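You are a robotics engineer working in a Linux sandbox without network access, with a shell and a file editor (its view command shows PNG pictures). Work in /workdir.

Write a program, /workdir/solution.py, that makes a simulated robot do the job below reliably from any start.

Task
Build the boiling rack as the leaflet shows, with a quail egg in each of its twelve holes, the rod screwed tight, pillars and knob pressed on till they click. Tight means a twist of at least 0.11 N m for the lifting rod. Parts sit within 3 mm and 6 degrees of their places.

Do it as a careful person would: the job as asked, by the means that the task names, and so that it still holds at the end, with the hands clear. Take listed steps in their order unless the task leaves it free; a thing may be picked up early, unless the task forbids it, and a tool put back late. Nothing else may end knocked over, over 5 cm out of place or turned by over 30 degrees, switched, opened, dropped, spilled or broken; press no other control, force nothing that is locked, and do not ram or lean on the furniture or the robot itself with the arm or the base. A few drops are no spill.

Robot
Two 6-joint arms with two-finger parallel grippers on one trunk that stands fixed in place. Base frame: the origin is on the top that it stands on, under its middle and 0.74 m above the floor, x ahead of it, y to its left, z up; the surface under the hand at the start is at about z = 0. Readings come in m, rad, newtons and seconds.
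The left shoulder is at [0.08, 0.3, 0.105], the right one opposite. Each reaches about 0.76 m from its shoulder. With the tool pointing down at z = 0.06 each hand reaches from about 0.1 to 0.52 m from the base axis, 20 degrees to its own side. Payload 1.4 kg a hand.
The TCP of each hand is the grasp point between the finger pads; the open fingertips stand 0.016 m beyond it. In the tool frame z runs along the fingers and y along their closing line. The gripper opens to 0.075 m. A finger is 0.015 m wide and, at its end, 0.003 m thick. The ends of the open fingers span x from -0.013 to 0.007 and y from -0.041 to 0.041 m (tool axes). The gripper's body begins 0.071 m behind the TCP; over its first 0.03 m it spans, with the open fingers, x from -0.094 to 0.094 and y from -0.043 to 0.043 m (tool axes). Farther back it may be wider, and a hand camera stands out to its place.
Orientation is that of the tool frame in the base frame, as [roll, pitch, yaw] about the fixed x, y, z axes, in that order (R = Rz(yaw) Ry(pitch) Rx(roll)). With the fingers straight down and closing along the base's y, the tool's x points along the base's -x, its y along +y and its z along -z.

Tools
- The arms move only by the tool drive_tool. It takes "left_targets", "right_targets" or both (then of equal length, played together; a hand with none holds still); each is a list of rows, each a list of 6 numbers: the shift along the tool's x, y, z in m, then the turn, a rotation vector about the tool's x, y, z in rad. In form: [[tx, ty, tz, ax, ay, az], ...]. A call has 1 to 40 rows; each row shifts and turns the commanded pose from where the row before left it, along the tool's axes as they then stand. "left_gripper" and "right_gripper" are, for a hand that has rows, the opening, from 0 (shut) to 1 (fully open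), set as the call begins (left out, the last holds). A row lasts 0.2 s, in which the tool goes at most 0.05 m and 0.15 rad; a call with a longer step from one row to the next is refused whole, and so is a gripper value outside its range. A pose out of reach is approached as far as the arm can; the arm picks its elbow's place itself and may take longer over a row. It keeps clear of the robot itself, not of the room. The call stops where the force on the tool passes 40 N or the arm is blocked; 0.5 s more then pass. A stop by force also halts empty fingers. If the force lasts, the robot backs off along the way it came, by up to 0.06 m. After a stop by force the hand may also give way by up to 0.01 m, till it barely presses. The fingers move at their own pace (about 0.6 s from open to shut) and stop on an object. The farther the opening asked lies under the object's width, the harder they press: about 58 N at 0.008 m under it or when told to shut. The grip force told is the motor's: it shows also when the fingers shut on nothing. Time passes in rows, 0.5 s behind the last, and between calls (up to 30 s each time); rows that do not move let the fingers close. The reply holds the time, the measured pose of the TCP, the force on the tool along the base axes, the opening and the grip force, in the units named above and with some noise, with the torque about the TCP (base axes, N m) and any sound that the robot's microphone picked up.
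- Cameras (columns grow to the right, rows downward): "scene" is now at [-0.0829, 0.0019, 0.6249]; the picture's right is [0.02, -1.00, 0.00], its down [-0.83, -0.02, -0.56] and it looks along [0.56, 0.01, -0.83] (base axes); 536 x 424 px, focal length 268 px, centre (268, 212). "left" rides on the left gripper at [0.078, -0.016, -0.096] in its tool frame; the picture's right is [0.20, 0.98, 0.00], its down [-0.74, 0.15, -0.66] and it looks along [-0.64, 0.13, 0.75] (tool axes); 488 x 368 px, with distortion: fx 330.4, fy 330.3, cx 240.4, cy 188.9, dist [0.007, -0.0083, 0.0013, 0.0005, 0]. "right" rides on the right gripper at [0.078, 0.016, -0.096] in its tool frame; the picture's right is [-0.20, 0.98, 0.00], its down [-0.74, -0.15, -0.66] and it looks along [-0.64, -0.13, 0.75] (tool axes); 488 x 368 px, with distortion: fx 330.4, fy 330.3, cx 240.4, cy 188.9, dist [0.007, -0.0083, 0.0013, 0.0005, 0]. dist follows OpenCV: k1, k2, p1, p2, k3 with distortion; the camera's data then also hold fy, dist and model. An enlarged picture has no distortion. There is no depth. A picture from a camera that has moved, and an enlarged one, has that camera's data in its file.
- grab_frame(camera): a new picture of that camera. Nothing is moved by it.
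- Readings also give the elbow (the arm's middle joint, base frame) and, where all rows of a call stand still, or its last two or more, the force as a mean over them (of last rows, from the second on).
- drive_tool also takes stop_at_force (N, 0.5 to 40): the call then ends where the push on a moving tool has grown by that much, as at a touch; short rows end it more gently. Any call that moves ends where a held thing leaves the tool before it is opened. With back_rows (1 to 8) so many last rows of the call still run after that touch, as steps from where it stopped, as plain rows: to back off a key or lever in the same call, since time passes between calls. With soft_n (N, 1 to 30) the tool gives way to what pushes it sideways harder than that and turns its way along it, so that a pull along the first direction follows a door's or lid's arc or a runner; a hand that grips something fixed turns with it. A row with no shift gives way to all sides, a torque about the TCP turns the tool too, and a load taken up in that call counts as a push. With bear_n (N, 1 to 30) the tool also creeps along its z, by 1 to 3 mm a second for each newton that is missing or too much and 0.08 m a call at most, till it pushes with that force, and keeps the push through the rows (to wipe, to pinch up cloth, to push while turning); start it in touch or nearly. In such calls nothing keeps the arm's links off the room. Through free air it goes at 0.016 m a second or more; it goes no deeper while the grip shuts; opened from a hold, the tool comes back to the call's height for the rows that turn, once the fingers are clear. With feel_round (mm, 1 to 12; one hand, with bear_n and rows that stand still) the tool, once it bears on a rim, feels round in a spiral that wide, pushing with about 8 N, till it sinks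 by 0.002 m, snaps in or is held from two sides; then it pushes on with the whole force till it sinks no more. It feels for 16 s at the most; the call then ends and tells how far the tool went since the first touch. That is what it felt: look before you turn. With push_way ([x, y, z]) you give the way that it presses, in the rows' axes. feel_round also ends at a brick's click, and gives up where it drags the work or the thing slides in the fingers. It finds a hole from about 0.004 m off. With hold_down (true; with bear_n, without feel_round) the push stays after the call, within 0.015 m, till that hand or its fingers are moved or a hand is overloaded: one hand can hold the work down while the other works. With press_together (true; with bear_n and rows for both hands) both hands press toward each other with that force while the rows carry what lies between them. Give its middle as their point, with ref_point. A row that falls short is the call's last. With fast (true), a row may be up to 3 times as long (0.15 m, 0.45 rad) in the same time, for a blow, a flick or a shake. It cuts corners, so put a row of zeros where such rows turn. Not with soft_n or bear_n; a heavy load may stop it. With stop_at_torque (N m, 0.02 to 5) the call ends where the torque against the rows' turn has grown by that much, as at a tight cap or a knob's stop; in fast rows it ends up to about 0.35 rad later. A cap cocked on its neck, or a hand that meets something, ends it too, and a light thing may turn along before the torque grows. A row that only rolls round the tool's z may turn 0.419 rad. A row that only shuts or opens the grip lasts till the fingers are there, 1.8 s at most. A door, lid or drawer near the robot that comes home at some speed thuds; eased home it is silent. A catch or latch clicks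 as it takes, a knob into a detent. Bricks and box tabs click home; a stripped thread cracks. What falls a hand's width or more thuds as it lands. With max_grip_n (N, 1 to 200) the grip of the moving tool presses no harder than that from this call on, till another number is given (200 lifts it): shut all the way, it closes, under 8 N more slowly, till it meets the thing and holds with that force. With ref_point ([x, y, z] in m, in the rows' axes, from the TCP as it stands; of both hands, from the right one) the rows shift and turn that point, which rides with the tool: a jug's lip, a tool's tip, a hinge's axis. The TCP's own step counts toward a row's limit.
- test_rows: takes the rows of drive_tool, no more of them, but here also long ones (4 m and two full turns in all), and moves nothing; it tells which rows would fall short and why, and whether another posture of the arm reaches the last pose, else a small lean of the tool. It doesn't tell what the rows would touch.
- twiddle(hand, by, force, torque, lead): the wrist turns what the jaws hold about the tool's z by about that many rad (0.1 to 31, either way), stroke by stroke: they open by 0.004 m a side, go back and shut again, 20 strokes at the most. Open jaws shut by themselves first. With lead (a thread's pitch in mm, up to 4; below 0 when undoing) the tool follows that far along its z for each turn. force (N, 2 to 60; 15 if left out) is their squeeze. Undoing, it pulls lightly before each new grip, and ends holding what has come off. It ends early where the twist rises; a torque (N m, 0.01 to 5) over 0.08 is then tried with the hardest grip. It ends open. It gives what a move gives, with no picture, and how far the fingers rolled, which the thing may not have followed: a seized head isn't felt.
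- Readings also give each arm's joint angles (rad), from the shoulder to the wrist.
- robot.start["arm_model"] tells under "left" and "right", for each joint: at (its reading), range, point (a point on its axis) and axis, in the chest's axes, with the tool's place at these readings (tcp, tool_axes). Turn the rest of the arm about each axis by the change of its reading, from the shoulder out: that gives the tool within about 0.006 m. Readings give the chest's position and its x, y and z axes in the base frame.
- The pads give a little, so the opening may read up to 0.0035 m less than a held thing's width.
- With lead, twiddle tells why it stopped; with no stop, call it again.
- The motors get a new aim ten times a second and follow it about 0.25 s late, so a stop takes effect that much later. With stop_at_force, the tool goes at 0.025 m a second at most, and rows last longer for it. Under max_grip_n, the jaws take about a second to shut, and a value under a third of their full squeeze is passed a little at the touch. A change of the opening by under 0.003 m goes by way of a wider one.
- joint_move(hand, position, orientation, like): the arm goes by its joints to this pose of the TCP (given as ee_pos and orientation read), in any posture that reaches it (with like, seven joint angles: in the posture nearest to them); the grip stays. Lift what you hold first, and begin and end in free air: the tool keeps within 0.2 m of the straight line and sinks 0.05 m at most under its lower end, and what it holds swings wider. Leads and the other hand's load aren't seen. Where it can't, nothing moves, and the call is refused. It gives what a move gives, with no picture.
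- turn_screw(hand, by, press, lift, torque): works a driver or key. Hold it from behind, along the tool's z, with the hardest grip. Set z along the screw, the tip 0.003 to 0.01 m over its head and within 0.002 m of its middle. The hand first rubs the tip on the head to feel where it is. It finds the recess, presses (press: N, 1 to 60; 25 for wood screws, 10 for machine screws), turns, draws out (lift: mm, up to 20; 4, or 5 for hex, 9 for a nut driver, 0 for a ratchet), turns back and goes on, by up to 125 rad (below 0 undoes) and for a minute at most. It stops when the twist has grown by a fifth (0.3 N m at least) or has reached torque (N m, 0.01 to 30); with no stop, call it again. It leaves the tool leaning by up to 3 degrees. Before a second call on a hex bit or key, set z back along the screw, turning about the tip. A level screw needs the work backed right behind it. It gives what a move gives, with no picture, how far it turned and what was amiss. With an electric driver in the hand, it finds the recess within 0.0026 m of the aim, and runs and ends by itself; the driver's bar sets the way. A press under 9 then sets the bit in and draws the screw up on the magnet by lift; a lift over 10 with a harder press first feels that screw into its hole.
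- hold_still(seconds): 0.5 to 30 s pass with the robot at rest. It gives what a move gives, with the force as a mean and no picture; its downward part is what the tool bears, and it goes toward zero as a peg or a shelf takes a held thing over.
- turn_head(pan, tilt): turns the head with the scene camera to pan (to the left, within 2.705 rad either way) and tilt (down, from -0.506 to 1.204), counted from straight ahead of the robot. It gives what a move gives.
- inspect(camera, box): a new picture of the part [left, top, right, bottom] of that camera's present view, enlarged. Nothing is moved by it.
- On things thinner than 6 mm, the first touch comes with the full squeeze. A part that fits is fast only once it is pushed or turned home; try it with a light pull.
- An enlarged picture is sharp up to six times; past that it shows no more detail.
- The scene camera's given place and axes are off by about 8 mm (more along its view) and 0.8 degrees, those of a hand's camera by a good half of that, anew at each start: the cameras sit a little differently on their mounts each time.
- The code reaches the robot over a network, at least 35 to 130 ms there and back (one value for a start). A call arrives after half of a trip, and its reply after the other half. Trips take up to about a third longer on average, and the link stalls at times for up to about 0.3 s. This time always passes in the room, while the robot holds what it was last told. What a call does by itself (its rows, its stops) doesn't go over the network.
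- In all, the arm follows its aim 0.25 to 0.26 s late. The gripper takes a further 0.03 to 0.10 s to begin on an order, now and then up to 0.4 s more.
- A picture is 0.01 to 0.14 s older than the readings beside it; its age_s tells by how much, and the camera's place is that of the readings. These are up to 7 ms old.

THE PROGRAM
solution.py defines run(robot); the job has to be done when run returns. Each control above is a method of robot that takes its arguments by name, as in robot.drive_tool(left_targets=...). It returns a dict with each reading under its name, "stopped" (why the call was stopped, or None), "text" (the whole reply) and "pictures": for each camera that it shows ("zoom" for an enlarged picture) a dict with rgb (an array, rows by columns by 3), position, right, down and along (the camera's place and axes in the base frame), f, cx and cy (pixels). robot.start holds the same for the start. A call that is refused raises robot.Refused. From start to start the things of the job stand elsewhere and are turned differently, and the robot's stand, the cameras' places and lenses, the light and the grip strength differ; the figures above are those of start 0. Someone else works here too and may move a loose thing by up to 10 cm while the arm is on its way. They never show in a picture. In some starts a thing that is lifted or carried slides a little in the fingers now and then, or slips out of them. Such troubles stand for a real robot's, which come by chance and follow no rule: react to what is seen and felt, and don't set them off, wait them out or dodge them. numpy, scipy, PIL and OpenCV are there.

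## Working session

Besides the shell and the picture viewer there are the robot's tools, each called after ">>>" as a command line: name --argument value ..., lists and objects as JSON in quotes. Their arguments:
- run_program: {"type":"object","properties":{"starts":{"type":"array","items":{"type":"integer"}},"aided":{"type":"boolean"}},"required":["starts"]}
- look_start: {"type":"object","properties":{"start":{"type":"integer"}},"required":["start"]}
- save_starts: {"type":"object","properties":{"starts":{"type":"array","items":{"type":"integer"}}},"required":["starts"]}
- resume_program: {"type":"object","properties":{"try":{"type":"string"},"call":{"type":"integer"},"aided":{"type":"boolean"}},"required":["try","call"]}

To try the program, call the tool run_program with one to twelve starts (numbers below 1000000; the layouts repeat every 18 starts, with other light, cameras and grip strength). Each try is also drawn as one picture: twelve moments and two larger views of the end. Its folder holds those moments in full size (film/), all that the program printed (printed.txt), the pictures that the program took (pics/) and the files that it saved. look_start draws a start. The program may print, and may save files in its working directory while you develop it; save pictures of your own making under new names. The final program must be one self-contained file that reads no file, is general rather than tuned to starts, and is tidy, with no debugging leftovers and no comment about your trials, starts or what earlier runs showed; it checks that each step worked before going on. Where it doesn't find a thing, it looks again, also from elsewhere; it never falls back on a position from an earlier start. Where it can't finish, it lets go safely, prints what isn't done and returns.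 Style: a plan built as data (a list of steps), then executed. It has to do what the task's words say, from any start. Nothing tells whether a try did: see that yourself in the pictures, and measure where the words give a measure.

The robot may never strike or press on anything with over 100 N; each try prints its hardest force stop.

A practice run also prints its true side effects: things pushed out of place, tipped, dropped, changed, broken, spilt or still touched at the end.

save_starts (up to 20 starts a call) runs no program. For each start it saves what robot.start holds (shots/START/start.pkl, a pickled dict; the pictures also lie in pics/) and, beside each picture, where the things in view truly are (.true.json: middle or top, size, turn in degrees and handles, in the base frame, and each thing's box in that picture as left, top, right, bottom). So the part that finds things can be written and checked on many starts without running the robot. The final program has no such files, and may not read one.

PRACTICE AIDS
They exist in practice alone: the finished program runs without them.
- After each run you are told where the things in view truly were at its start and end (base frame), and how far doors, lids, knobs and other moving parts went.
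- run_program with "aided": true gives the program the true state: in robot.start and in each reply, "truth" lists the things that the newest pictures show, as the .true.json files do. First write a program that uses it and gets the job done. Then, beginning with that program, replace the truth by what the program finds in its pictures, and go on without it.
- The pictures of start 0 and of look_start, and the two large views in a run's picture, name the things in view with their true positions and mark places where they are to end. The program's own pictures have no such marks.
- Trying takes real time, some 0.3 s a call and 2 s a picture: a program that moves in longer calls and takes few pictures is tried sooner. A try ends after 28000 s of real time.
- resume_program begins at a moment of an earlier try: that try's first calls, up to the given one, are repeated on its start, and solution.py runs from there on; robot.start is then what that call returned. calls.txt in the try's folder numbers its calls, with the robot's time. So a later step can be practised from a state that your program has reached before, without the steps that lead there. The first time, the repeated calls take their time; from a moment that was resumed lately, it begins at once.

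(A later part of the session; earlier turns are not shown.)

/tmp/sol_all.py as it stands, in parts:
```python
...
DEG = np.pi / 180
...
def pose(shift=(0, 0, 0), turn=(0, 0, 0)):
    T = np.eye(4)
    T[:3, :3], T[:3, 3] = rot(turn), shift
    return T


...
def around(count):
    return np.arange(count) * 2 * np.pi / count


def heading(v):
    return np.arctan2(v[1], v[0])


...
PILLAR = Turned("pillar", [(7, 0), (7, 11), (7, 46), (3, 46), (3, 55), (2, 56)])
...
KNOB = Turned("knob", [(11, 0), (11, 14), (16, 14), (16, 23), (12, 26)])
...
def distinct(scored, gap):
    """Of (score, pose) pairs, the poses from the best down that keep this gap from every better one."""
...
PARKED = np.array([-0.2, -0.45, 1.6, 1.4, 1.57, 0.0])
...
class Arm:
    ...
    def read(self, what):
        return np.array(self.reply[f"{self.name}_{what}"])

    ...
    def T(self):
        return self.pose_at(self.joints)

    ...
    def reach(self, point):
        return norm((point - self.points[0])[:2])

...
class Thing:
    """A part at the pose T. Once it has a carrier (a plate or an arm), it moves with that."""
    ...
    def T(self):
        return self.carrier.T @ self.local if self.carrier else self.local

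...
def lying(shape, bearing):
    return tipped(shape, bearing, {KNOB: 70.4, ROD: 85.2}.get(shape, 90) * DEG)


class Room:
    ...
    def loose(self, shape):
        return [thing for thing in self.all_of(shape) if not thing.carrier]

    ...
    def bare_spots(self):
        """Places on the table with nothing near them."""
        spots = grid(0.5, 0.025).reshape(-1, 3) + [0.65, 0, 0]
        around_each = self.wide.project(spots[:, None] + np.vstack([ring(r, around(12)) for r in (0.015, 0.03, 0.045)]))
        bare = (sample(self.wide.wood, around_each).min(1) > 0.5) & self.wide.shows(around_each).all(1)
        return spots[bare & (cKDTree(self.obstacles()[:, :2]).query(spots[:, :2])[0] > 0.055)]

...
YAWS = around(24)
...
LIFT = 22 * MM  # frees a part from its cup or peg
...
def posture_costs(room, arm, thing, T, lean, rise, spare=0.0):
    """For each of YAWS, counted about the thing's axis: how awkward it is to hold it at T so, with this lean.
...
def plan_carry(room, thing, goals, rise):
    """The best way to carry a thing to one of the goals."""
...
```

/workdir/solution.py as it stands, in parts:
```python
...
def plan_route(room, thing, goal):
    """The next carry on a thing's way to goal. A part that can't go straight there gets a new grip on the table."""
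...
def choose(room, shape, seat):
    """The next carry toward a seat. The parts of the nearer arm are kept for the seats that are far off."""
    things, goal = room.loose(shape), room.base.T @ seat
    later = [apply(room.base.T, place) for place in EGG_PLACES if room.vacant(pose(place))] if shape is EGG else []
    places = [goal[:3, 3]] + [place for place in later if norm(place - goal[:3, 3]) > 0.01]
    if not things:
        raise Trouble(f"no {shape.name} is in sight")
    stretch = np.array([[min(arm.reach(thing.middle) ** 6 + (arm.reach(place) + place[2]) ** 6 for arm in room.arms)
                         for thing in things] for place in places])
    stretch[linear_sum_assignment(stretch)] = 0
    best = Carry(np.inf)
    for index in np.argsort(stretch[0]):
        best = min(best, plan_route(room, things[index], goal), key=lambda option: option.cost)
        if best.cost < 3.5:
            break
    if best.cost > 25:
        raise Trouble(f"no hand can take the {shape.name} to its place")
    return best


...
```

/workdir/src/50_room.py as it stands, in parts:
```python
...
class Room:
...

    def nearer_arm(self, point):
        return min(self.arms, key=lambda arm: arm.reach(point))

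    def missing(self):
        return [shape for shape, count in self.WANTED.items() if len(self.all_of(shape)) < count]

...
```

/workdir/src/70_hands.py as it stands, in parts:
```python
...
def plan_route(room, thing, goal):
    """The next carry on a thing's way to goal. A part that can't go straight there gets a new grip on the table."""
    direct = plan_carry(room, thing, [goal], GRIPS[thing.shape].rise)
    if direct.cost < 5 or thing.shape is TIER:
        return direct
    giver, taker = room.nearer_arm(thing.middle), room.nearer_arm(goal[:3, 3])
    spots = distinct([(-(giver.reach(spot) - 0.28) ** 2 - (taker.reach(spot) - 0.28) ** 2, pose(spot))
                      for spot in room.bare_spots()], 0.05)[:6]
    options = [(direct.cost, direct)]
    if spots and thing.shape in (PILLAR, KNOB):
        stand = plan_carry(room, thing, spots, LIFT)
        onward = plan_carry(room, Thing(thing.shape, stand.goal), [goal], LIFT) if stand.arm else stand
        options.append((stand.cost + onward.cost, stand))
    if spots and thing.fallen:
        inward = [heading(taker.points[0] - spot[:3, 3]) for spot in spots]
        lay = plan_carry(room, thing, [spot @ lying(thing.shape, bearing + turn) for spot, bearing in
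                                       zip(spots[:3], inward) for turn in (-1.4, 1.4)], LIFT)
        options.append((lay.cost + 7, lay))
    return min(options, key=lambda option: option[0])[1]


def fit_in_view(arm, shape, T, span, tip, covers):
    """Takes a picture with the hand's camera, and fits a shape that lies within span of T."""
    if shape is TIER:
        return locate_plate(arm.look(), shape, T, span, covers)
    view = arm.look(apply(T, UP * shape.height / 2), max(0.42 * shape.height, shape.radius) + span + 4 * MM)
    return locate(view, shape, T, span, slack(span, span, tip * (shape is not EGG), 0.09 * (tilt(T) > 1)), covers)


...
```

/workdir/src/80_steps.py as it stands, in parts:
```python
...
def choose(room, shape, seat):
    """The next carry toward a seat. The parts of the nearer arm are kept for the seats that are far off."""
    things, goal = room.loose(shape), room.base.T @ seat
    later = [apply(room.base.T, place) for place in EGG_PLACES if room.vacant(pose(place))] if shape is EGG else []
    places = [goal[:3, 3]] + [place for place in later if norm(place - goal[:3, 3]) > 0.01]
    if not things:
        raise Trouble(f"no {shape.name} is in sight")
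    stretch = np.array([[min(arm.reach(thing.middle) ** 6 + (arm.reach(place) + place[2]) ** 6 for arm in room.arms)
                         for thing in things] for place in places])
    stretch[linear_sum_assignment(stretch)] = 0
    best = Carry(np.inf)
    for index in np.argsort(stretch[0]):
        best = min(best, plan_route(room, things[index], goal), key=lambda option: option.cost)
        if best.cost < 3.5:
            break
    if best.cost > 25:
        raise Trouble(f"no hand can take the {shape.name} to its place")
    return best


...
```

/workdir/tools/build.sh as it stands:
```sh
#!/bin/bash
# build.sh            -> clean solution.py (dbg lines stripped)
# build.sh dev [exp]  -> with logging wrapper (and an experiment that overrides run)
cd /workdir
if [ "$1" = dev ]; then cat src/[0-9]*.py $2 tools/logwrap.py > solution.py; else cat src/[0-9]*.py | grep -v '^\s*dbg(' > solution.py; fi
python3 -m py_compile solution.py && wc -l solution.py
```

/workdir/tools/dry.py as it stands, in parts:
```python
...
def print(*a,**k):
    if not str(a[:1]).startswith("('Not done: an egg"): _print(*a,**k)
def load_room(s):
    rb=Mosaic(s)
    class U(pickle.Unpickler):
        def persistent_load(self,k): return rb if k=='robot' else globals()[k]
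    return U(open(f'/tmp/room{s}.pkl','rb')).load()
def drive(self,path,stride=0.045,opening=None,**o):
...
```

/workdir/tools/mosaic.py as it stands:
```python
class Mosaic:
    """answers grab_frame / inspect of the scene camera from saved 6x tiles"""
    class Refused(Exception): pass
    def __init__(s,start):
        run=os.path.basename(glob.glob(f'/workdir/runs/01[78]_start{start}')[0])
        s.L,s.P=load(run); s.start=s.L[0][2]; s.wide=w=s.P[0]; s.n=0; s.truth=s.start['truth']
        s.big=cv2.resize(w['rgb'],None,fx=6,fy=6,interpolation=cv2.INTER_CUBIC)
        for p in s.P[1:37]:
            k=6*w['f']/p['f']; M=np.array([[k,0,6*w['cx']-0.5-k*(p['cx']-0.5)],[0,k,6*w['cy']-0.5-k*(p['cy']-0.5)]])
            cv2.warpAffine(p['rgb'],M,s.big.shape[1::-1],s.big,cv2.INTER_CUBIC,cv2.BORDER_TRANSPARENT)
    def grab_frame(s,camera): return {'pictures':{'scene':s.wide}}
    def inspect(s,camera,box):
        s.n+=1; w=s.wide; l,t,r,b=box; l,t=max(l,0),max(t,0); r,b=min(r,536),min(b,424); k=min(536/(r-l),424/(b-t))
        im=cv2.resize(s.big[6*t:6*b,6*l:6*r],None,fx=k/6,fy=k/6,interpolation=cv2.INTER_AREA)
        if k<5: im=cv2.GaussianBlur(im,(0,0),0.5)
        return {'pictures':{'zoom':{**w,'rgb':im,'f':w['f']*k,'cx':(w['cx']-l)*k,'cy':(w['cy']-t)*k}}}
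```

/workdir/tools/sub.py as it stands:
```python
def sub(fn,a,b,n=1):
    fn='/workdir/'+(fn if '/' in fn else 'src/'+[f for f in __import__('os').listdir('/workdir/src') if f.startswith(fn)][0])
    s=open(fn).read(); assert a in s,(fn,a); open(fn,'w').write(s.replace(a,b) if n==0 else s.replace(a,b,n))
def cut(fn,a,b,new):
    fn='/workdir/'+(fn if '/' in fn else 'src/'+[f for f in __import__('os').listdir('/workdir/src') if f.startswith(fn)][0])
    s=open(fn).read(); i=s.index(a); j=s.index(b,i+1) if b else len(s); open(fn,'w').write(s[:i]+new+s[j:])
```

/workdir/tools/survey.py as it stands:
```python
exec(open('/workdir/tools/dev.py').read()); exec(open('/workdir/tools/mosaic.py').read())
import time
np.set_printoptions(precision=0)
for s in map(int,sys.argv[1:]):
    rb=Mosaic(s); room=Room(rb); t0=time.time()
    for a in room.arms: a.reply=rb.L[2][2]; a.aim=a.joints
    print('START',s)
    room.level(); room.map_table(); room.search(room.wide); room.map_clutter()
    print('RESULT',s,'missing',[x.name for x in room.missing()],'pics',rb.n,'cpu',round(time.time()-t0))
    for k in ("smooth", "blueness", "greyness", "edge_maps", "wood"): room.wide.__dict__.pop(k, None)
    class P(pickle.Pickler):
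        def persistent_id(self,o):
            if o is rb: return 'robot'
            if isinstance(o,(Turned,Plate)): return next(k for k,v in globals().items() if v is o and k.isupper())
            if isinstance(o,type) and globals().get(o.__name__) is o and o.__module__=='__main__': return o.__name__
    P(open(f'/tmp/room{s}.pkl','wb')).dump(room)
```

```bash
cd /workdir && export OMP_NUM_THREADS=1 && V=1 python3 tools/dry.py 19 2>&1 | grep "plan pillar" | cut -c1-150 | sed -n 3,14p; cat > /tmp/t.py <<'E'
import sys; sys.argv=sys.argv[:1]
exec(open('/workdir/tools/dry.py').read())
ROOM=room=load_room(19)
for a in room.arms: a.calibrated=True; a.drive([PARKED])
p=[t for t in room.loose(PILLAR) if t.fallen][0]
print(room.base.middle,room.tier.middle,p.middle,heading(p.T[:,2])/DEG)
spots=room.bare_spots(); res=[]
for s in spots:
    for a in room.arms:
        if a.reach(s)<0.55:
            for lean in (-48,-42,54):
                c=posture_costs(room,a,p,pose(s),lean*DEG,LIFT,4.5*DEG); res.append((c.min(),a.name,lean,s[:2],YAWS[c.argmin()]/DEG,a.reach(s)))
res.sort(key=lambda r:r[0])
for n in ('left','right'):
  for lean in (-48,-42,54):
    for r in [r for r in res if r[1]==n and r[2]==lean][:3]: print('%.1f'%r[0],*r[1:4],'%.0f %.2f'%r[4:])
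for a in room.arms:
    print(a.name,[(l,round(posture_costs(room,a,p,p.T,l*DEG,LIFT,2*DEG).min(),1)) for l in (-62,-54,-48,-42,54,62)])
E
python3 /tmp/t.py
```

```text
pR0:1.7    plan pillar [ 0.45 -0.14  0.01] inf
   plan pillar [ 0.45 -0.14  0.01] 13.32 left [180. -48.] [ 0.17 -0.08  0.  ]
   plan pillar [ 0.17 -0.08  0.03] 1.14 right [60.  0.] [ 0.32 -0.12  0.01]
   plan pillar [ 0.45 -0.14  0.01] 2.47 right [180. -90.] [ 0.33 -0.4   0.01]
pR-90:2.5*    plan pillar [ 0.31 -0.42  0.01] 41.7 right [ 0. 48.] [ 0.32 -0.12  0.01]
   plan pillar [ 0.31 -0.42  0.01] 11.95 right [180. -48.] [ 0.22 -0.48  0.  ]
   plan pillar [ 0.22 -0.48  0.03] 1.21 right [0. 0.] [ 0.32 -0.12  0.01]
   plan pillar [ 0.31 -0.42  0.01] 1.82 right [180. -90.] [ 0.17 -0.08  0.01]
pR-90:1.8*    plan pillar [ 0.2  -0.09  0.01] 34.67 right [ 0. 48.] [ 0.32 -0.12  0.01]
   plan pillar [ 0.2  -0.09  0.01] 8.83 right [180. -48.] [ 0.22 -0.48  0.  ]
   plan pillar [ 0.22 -0.48  0.03] 1.21 right [0. 0.] [ 0.32 -0.12  0.01]
   plan pillar [ 0.2  -0.09  0.01] 1.82 right [180. -90.] [ 0.33 -0.4   0.01]
[ 0.35 -0.06  0.01] [0.43 0.16 0.  ] [ 0.45 -0.14  0.01] 90.2571458044026
2.5 left -48 [0.2  0.35] 90 0.15
2.5 left -48 [0.17 0.28] 60 0.12
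2.5 left -48 [0.2  0.33] 90 0.14
1.5 left -42 [0.2  0.33] 90 0.14
1.5 left -42 [0.2  0.35] 90 0.15
1.6 left -42 [0.17 0.28] 60 0.12
2.0 left 54 [0.3 0.2] 330 0.26
2.1 left 54 [0.22 0.03] 315 0.32
2.1 left 54 [0.3  0.23] 330 0.25
2.6 right -48 [ 0.15 -0.18] 165 0.15
2.6 right -48 [ 0.2  -0.45] 30 0.21
2.7 right -48 [ 0.2  -0.48] 30 0.22
1.5 right -42 [ 0.15 -0.15] 0 0.17
1.6 right -42 [ 0.17 -0.15] 120 0.19
1.6 right -42 [ 0.15 -0.18] 105 0.15
2.0 right 54 [ 0.2 -0.1] 75 0.24
2.1 right 54 [ 0.17 -0.1 ] 90 0.23
2.1 right 54 [ 0.17 -0.12] 90 0.21
left [(-62, np.float64(inf)), (-54, np.float64(2.3)), (-48, np.float64(2.7)), (-42, np.float64(11.4)), (54, np.float64(inf)), (62, np.float64(inf))]
right [(-62, np.float64(inf)), (-54, np.float64(inf)), (-48, np.float64(inf)), (-42, np.float64(inf)), (54, np.float64(inf)), (62, np.float64(inf))]
```

```bash
cd /workdir && export OMP_NUM_THREADS=1 && python3 - <<'E'
exec(open('/workdir/tools/sub.py').read())
cut('70','''    giver, taker = room.nearer_arm''','def fit_in_view','''    options, bare = [(direct.cost, direct)], room.bare_spots()
    for arms in (room.arms[:1], room.arms[1:], room.arms):
        spots = distinct([(-sum((arm.reach(spot) - 0.19) ** 2 for arm in arms), pose(spot)) for spot in bare], 0.05)[:4]
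        if spots and thing.shape in (PILLAR, KNOB):
            stand = plan_carry(room, thing, spots, LIFT)
            onward = plan_carry(room, Thing(thing.shape, stand.goal), [goal], LIFT) if stand.arm else stand
            options.append((stand.cost + onward.cost, stand))
        if spots and thing.fallen:
            lies = [spot @ lying(thing.shape, heading(arms[0].points[0] - spot[:3, 3]) + turn)
                    for spot in spots[:2] for turn in (-1.4, 1.4)]
            lay = plan_carry(room, thing, lies, LIFT)
            options.append((lay.cost + 10, lay))
    return min(options, key=lambda option: option[0])[1]


''')
cut('50','    def nearer_arm','    def missing','')
E
grep -n nearer_arm src/*; (python3 tools/dry.py 19 34 26 > /tmp/a.txt 2>&1 & python3 tools/dry.py 32 21 > /tmp/b.txt 2>&1; wait; cat /tmp/a.txt /tmp/b.txt | cut -c1-220)
```

```text
START 19
pR12:2.1 pR0:1.7 pR-90:2.3* pR-90:1.5* pR-90:1.5* pR-90:1.5* pR-90:1.5* 
TROUBLE press the three pillars onto the base no grip suits the pillar

cpu 54
START 34
pR0:1.2 pR0:1.7 pL-48:5.0* pL0:0.9 eR0:1.2 eL12:1.8 eR0:1.2 eR0:1.6 eL0:1.0 eL0:1.3 uL0:1.4 rR18:2.8    stroke left [ 45.   0. 225.]
eR0:1.3 eL0:1.5 eR0:1.4 eR0:2.2 eL0:1.8 eL0:2.1 kR12:2.1 
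cpu 33
START 26
pL0:1.7 pR18:3.2 pL42:4.7 eR0:1.3 eR0:1.4 eL0:1.4 eR0:1.3 eL0:1.1 eL0:1.4 uL0:1.4 rR18:2.3    stroke left [ 60.   0. 225.]
eR6:1.8 eR12:2.1 eL0:1.3 eR0:1.7 eL0:1.6 eL-16:3.2 kL-28:3.5* kL12:1.7 
cpu 45
START 32
pL24:3.1 pR6:1.6 pR24:2.8 eR18:2.5 eL12:2.1 eR12:2.4 eR6:1.8 eL6:1.9 eL0:1.5 uL12:2.5 rR30:3.3    stroke left [ 30.  12. 135.]
eR42:5.0 eL-16:3.0 eR18:2.7 eR12:2.4 eL12:2.6 eL12:2.4 kR30:3.2 
cpu 63
START 21
pR0:1.1 pR24:3.0 pR30:3.2 eL6:1.6 eL0:1.7 eR12:1.8 eL0:1.3 eR0:1.3 eR0:1.0 uL12:2.4 rR12:2.0    stroke right [165.   0. 225.]
eR0:1.3    travel right option 16 cost 0.93
eR0:1.8 eR0:1.8 eL0:1.8 eR0:1.8 eR0:1.8 kR12:2.6 
cpu 31
```

```bash
cd /workdir && export OMP_NUM_THREADS=1 && cat > /tmp/t.py <<'E'
import sys; sys.argv=sys.argv[:1]
exec(open('/workdir/tools/dry.py').read())
for S in (19,34):
  ROOM=room=load_room(S)
  for a in room.arms: a.calibrated=True; a.drive([PARKED])
  p=[t for t in room.loose(PILLAR) if t.fallen][0]
  a=room.arms[0]; print(S,a.offsets/DEG, room.arms[1].offsets/DEG)
  print('left',[(l,round(float(posture_costs(room,a,p,p.T,l*DEG,LIFT,2*DEG).min()),1)) for l in (-54,-48,-45,-42)])
room.things=[room.base]; room.risk=lambda p:0
a=room.arms[1]
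for r in (0.15,0.2,0.25,0.3,0.35,0.4,0.45):
    s=a.points[0]*[1,1,0]+[r,0,0]
    print(r,'stand',[round(float(posture_costs(room,a,p,pose(s),l*DEG,LIFT,4.5*DEG).min()),1) for l in (-54,-48,-45,54)],end=' pick ')
    for turn in (0,0.7,1.4,np.pi/2,2.2,3.14):
        print('|',*[round(float(posture_costs(room,a,p,pose(s)@lying(PILLAR,np.pi+turn),l*DEG,LIFT,2*DEG).min()),1) for l in (-48,54)],end=' ')
    print()
E
python3 /tmp/t.py; V=1 python3 tools/dry.py 19 2>&1 | grep "plan pillar" | cut -c1-150 | sed -n 3,22p
```

```text
19 [0. 0. 0. 0. 0. 0.] [0. 0. 0. 0. 0. 0.]
left [(-54, 2.3), (-48, 2.7), (-45, 3.4), (-42, 11.4)]
34 [0. 0. 0. 0. 0. 0.] [0. 0. 0. 0. 0. 0.]
left [(-54, 33.7), (-48, 35.7), (-45, 36.6), (-42, 36.7)]
0.15 stand [20.1, 2.5, 1.5, 12.6] pick | inf inf | 42.0 41.8 | inf 5.2 | inf 5.1 | inf 5.1 | inf 5.4 
0.2 stand [20.3, 2.6, 1.7, 2.0] pick | 433.9 inf | 1.9 5.5 | inf 5.3 | inf 5.3 | inf 5.2 | inf inf 
0.25 stand [20.4, 2.8, 1.8, 1.9] pick | 52.6 inf | 1.9 5.8 | 3.1 5.5 | inf 5.4 | inf 6.3 | inf inf 
0.3 stand [20.6, 2.9, 2.0, 2.0] pick | 1.7 inf | 1.9 6.0 | 2.4 5.6 | inf 5.6 | inf inf | inf inf 
0.35 stand [20.8, 3.0, 2.1, 2.1] pick | 1.8 inf | 2.0 inf | 2.4 5.8 | inf 5.7 | inf inf | inf inf 
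0.4 stand [21.0, 3.3, 2.4, 2.2] pick | 1.9 inf | 2.1 inf | 2.5 5.9 | 3.1 5.8 | inf inf | inf inf 
0.45 stand [21.1, 3.4, 2.5, 2.3] pick | 2.0 inf | 2.2 inf | 2.6 6.0 | inf inf | inf inf | inf inf 
pR0:1.7    plan pillar [ 0.45 -0.14  0.01] inf
   plan pillar [ 0.45 -0.14  0.01] 12.51 left [180. -48.] [0.22 0.4  0.  ]
   plan pillar [0.22 0.4  0.03] 2.45 left [60. 18.] [ 0.32 -0.12  0.01]
   plan pillar [ 0.45 -0.14  0.01] inf
   plan pillar [ 0.45 -0.14  0.01] 13.57 left [180. -48.] [ 0.17 -0.15  0.  ]
   plan pillar [ 0.17 -0.15  0.03] 1.01 right [60.  0.] [ 0.32 -0.12  0.01]
   plan pillar [ 0.45 -0.14  0.01] 2.27 right [180. -90.] [ 0.17 -0.15  0.01]
   plan pillar [ 0.45 -0.14  0.01] 12.79 left [180. -48.] [0.22 0.03 0.  ]
   plan pillar [0.22 0.03 0.03] 1.36 right [60.  0.] [ 0.32 -0.12  0.01]
   plan pillar [ 0.45 -0.14  0.01] 2.46 right [  0. 105.] [ 0.15 -0.08  0.01]
pR-90:2.3*    plan pillar [ 0.19 -0.17  0.01] 63.22 right [ 0. 48.] [ 0.32 -0.12  0.01]
   plan pillar [ 0.19 -0.17  0.01] 62.88 right [ 0. 62.] [0.22 0.3  0.  ]
   plan pillar [0.22 0.3  0.03] 2.7 left [300.  18.] [ 0.32 -0.12  0.01]
   plan pillar [ 0.19 -0.17  0.01] 3.02 left [  0. 105.] [0.17 0.45 0.01]
   plan pillar [ 0.19 -0.17  0.01] 61.95 right [ 0. 62.] [ 0.15 -0.1   0.  ]
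   plan pillar [ 0.15 -0.1   0.03] 1.07 right [75.  0.] [ 0.32 -0.12  0.01]
   plan pillar [ 0.19 -0.17  0.01] 1.54 right [180. -90.] [ 0.25 -0.4   0.01]
   plan pillar [ 0.19 -0.17  0.01] 61.71 right [ 0. 54.] [ 0.15 -0.08  0.  ]
   plan pillar [ 0.15 -0.08  0.03] 1.12 right [75.  0.] [ 0.32 -0.12  0.01]
   plan pillar [ 0.19 -0.17  0.01] 2.1 right [ 180. -105.] [ 0.15 -0.08  0.01]
```

```bash
cd /workdir && export OMP_NUM_THREADS=1 && python3 - <<'E'
exec(open('/workdir/tools/sub.py').read())
sub('70','(arm.reach(spot) - 0.19)','(arm.reach(spot) - 0.27)')
cut('70','''            lies = [spot @ lying''','''            options.append((lay''','''            lies = [spot @ lying(thing.shape, bearing) for spot in spots[:3] for bearing in around(12)]
            handy = [T for T in lies if posture_costs(room, arms[0], thing, T, -48 * DEG, LIFT, 5 * DEG).min() < 3.5]
            lay = plan_carry(room, thing, handy, LIFT) if handy else direct
''')
sub('80','''    """The next carry toward a seat. The parts of the nearer arm are kept for the seats that are far off."""
    things, goal = room.loose(shape), room.base.T @ seat
''','''    """The next carry toward a seat. Fallen parts go first; an arm's parts are kept for the seats on its side."""
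    things, goal = [thing for thing in room.loose(shape) if thing.fallen] or room.loose(shape), room.base.T @ seat
''')
E
(python3 tools/dry.py 19 > /tmp/a.txt 2>&1 & python3 tools/dry.py 34 26 > /tmp/b.txt 2>&1; wait; cat /tmp/a.txt /tmp/b.txt | cut -c1-220); (python3 tools/survey.py 19 26 28 > /tmp/a.txt 2>&1 & python3 tools/survey.py 34 20 > /tmp/b.txt 2>&1; wait; grep -v "candidate\|plate" /tmp/a.txt /tmp/b.txt | cut -c1-200); grep -h "candidate pillar 90" /tmp/a.txt /tmp/b.txt | cut -c1-150 | sort -k12 | head -30 | awk '$(NF-3)>0.45'
```

```text
START 19
pL-48:5.7* pR12:2.1 pL0:1.6 pR0:1.4 eL12:2.1 eL6:2.1 eR12:1.9 eL0:1.7 eR0:1.6 eR0:1.7 uL18:2.7 rR18:2.5    stroke right [150.   0. 225.]
eR12:2.0 eL12:2.4 eR6:1.8 eL-8:2.3 eR0:1.7 eR12:2.0 kR18:2.3 
cpu 39
START 34
pR-90:2.2* pR-48:4.6* pR0:1.1 pR0:1.0 pL6:1.7 eR0:1.2 eL12:1.8 eR0:1.2 eR0:1.6 eL0:1.0 eL0:1.3 uL0:1.4 rR18:2.8    stroke left [ 45.   0. 225.]
eR0:1.3 eL0:1.5 eR0:1.4 eR0:2.2 eL0:1.8 eL0:2.1 kR12:2.1 
cpu 49
START 26
pL0:1.7 pR18:3.2 pL42:4.7 eR0:1.3 eR0:1.4 eL0:1.4 eR0:1.3 eL0:1.1 eL0:1.4 uL0:1.4 rR18:2.3    stroke left [ 60.   0. 225.]
eR6:1.8 eR12:2.1 eL0:1.3 eR0:1.7 eL0:1.6 eL-16:3.2 kR-36:3.1* kL12:2.1 
cpu 62
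/tmp/a.txt:START 19
/tmp/a.txt:RESULT 19 missing [] pics 44 cpu 59
/tmp/a.txt:START 26
/tmp/a.txt:RESULT 26 missing [] pics 40 cpu 99
/tmp/a.txt:START 28
/tmp/a.txt:RESULT 28 missing [] pics 31 cpu 16
/tmp/b.txt:START 34
/tmp/b.txt:RESULT 34 missing [] pics 40 cpu 51
/tmp/b.txt:START 20
/tmp/b.txt:RESULT 20 missing [] pics 39 cpu 19
   candidate pillar 90.0 90.324 [ 447. -166.    7.] score 0.222 share 0.748 89 agree 0.299
   candidate pillar 90.0 90.157 [ 447. -166.    7.] score 0.215 share 0.756 90 agree 0.306
   candidate pillar 90.0 -175.151 [442. -31.   7.] score 0.331 share 0.866 123 agree 0.499
   candidate pillar 90.0 21.813 [217.  85.   7.] score 0.213 share 0.649 61 agree 0.265
```

```bash
cd /workdir && export OMP_NUM_THREADS=1 && python3 - <<'E'
exec(open('/workdir/tools/sub.py').read())
sub('70','options, bare = [(direct.cost, direct)], room.bare_spots()','options, bare = [direct], room.bare_spots()')
sub('70','options.append((stand.cost + onward.cost, stand))','options.append(stand._replace(cost=stand.cost + onward.cost))')
sub('70','options.append((lay.cost + 10, lay))','options.append(lay._replace(cost=lay.cost + 10))')
sub('70','''    return min(options, key=lambda option: option[0])[1]


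def fit_in''','''    return min(options, key=lambda option: option.cost)


def fit_in''')
sub('80','''    """The next carry toward a seat. Fallen parts go first; an arm's parts are kept for the seats on its side."""
    things, goal = [thing for thing in room.loose(shape) if thing.fallen] or room.loose(shape), room.base.T @ seat
''','''    """The next carry toward a seat.

    An arm's parts are kept for the seats on its side. A fallen part is taken as soon as there is room to.
    """
    things, goal = room.loose(shape), room.base.T @ seat
''')
sub('80','''np.argsort(stretch[0]):
        best = min(best, plan_route(room, things[index], goal), key=lambda option: option.cost)
        if best.cost < 3.5:''','''np.argsort(stretch[0] - [thing.fallen for thing in things]):
        best = min(best, plan_route(room, things[index], goal), key=lambda option: option.cost)
        if best.cost < (8 if things[index].fallen else 3.5):''')
E
(python3 tools/dry.py 19 > /tmp/a.txt 2>&1 & python3 tools/dry.py 34 > /tmp/b.txt 2>&1; wait; cat /tmp/a.txt /tmp/b.txt | cut -c1-220); tools/build.sh dev; python3 -m pyflakes solution.py 2>&1 | head
```

```text
START 19
pL-48:7.9* pR12:2.1 pL0:1.6 pR0:1.4 eL12:2.1 eL6:2.2 eR12:2.3 eL0:1.7 eR0:1.6 eR0:1.2 uL18:2.7 rR18:2.5    stroke right [150.   0. 225.]
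eR12:1.9 eL12:2.5 eR6:1.8 eL-8:2.4 eR0:1.7 eR12:2.1 kR18:2.3 
cpu 52
START 34
pR0:1.2 pR0:1.7 pL-48:6.0* pL0:0.9 eR0:1.3 eL12:1.8 eR0:1.1 eR0:1.5 eL0:0.9 eL0:1.3 uL0:1.4 rR24:2.9    stroke left [ 45.   0. 225.]
eR0:1.4 eL0:1.3 eR0:1.4 eR0:2.2 eL0:2.0 eL0:2.0 kR12:2.1 
cpu 72
1932 solution.py
python3.13: No module named pyflakes
```

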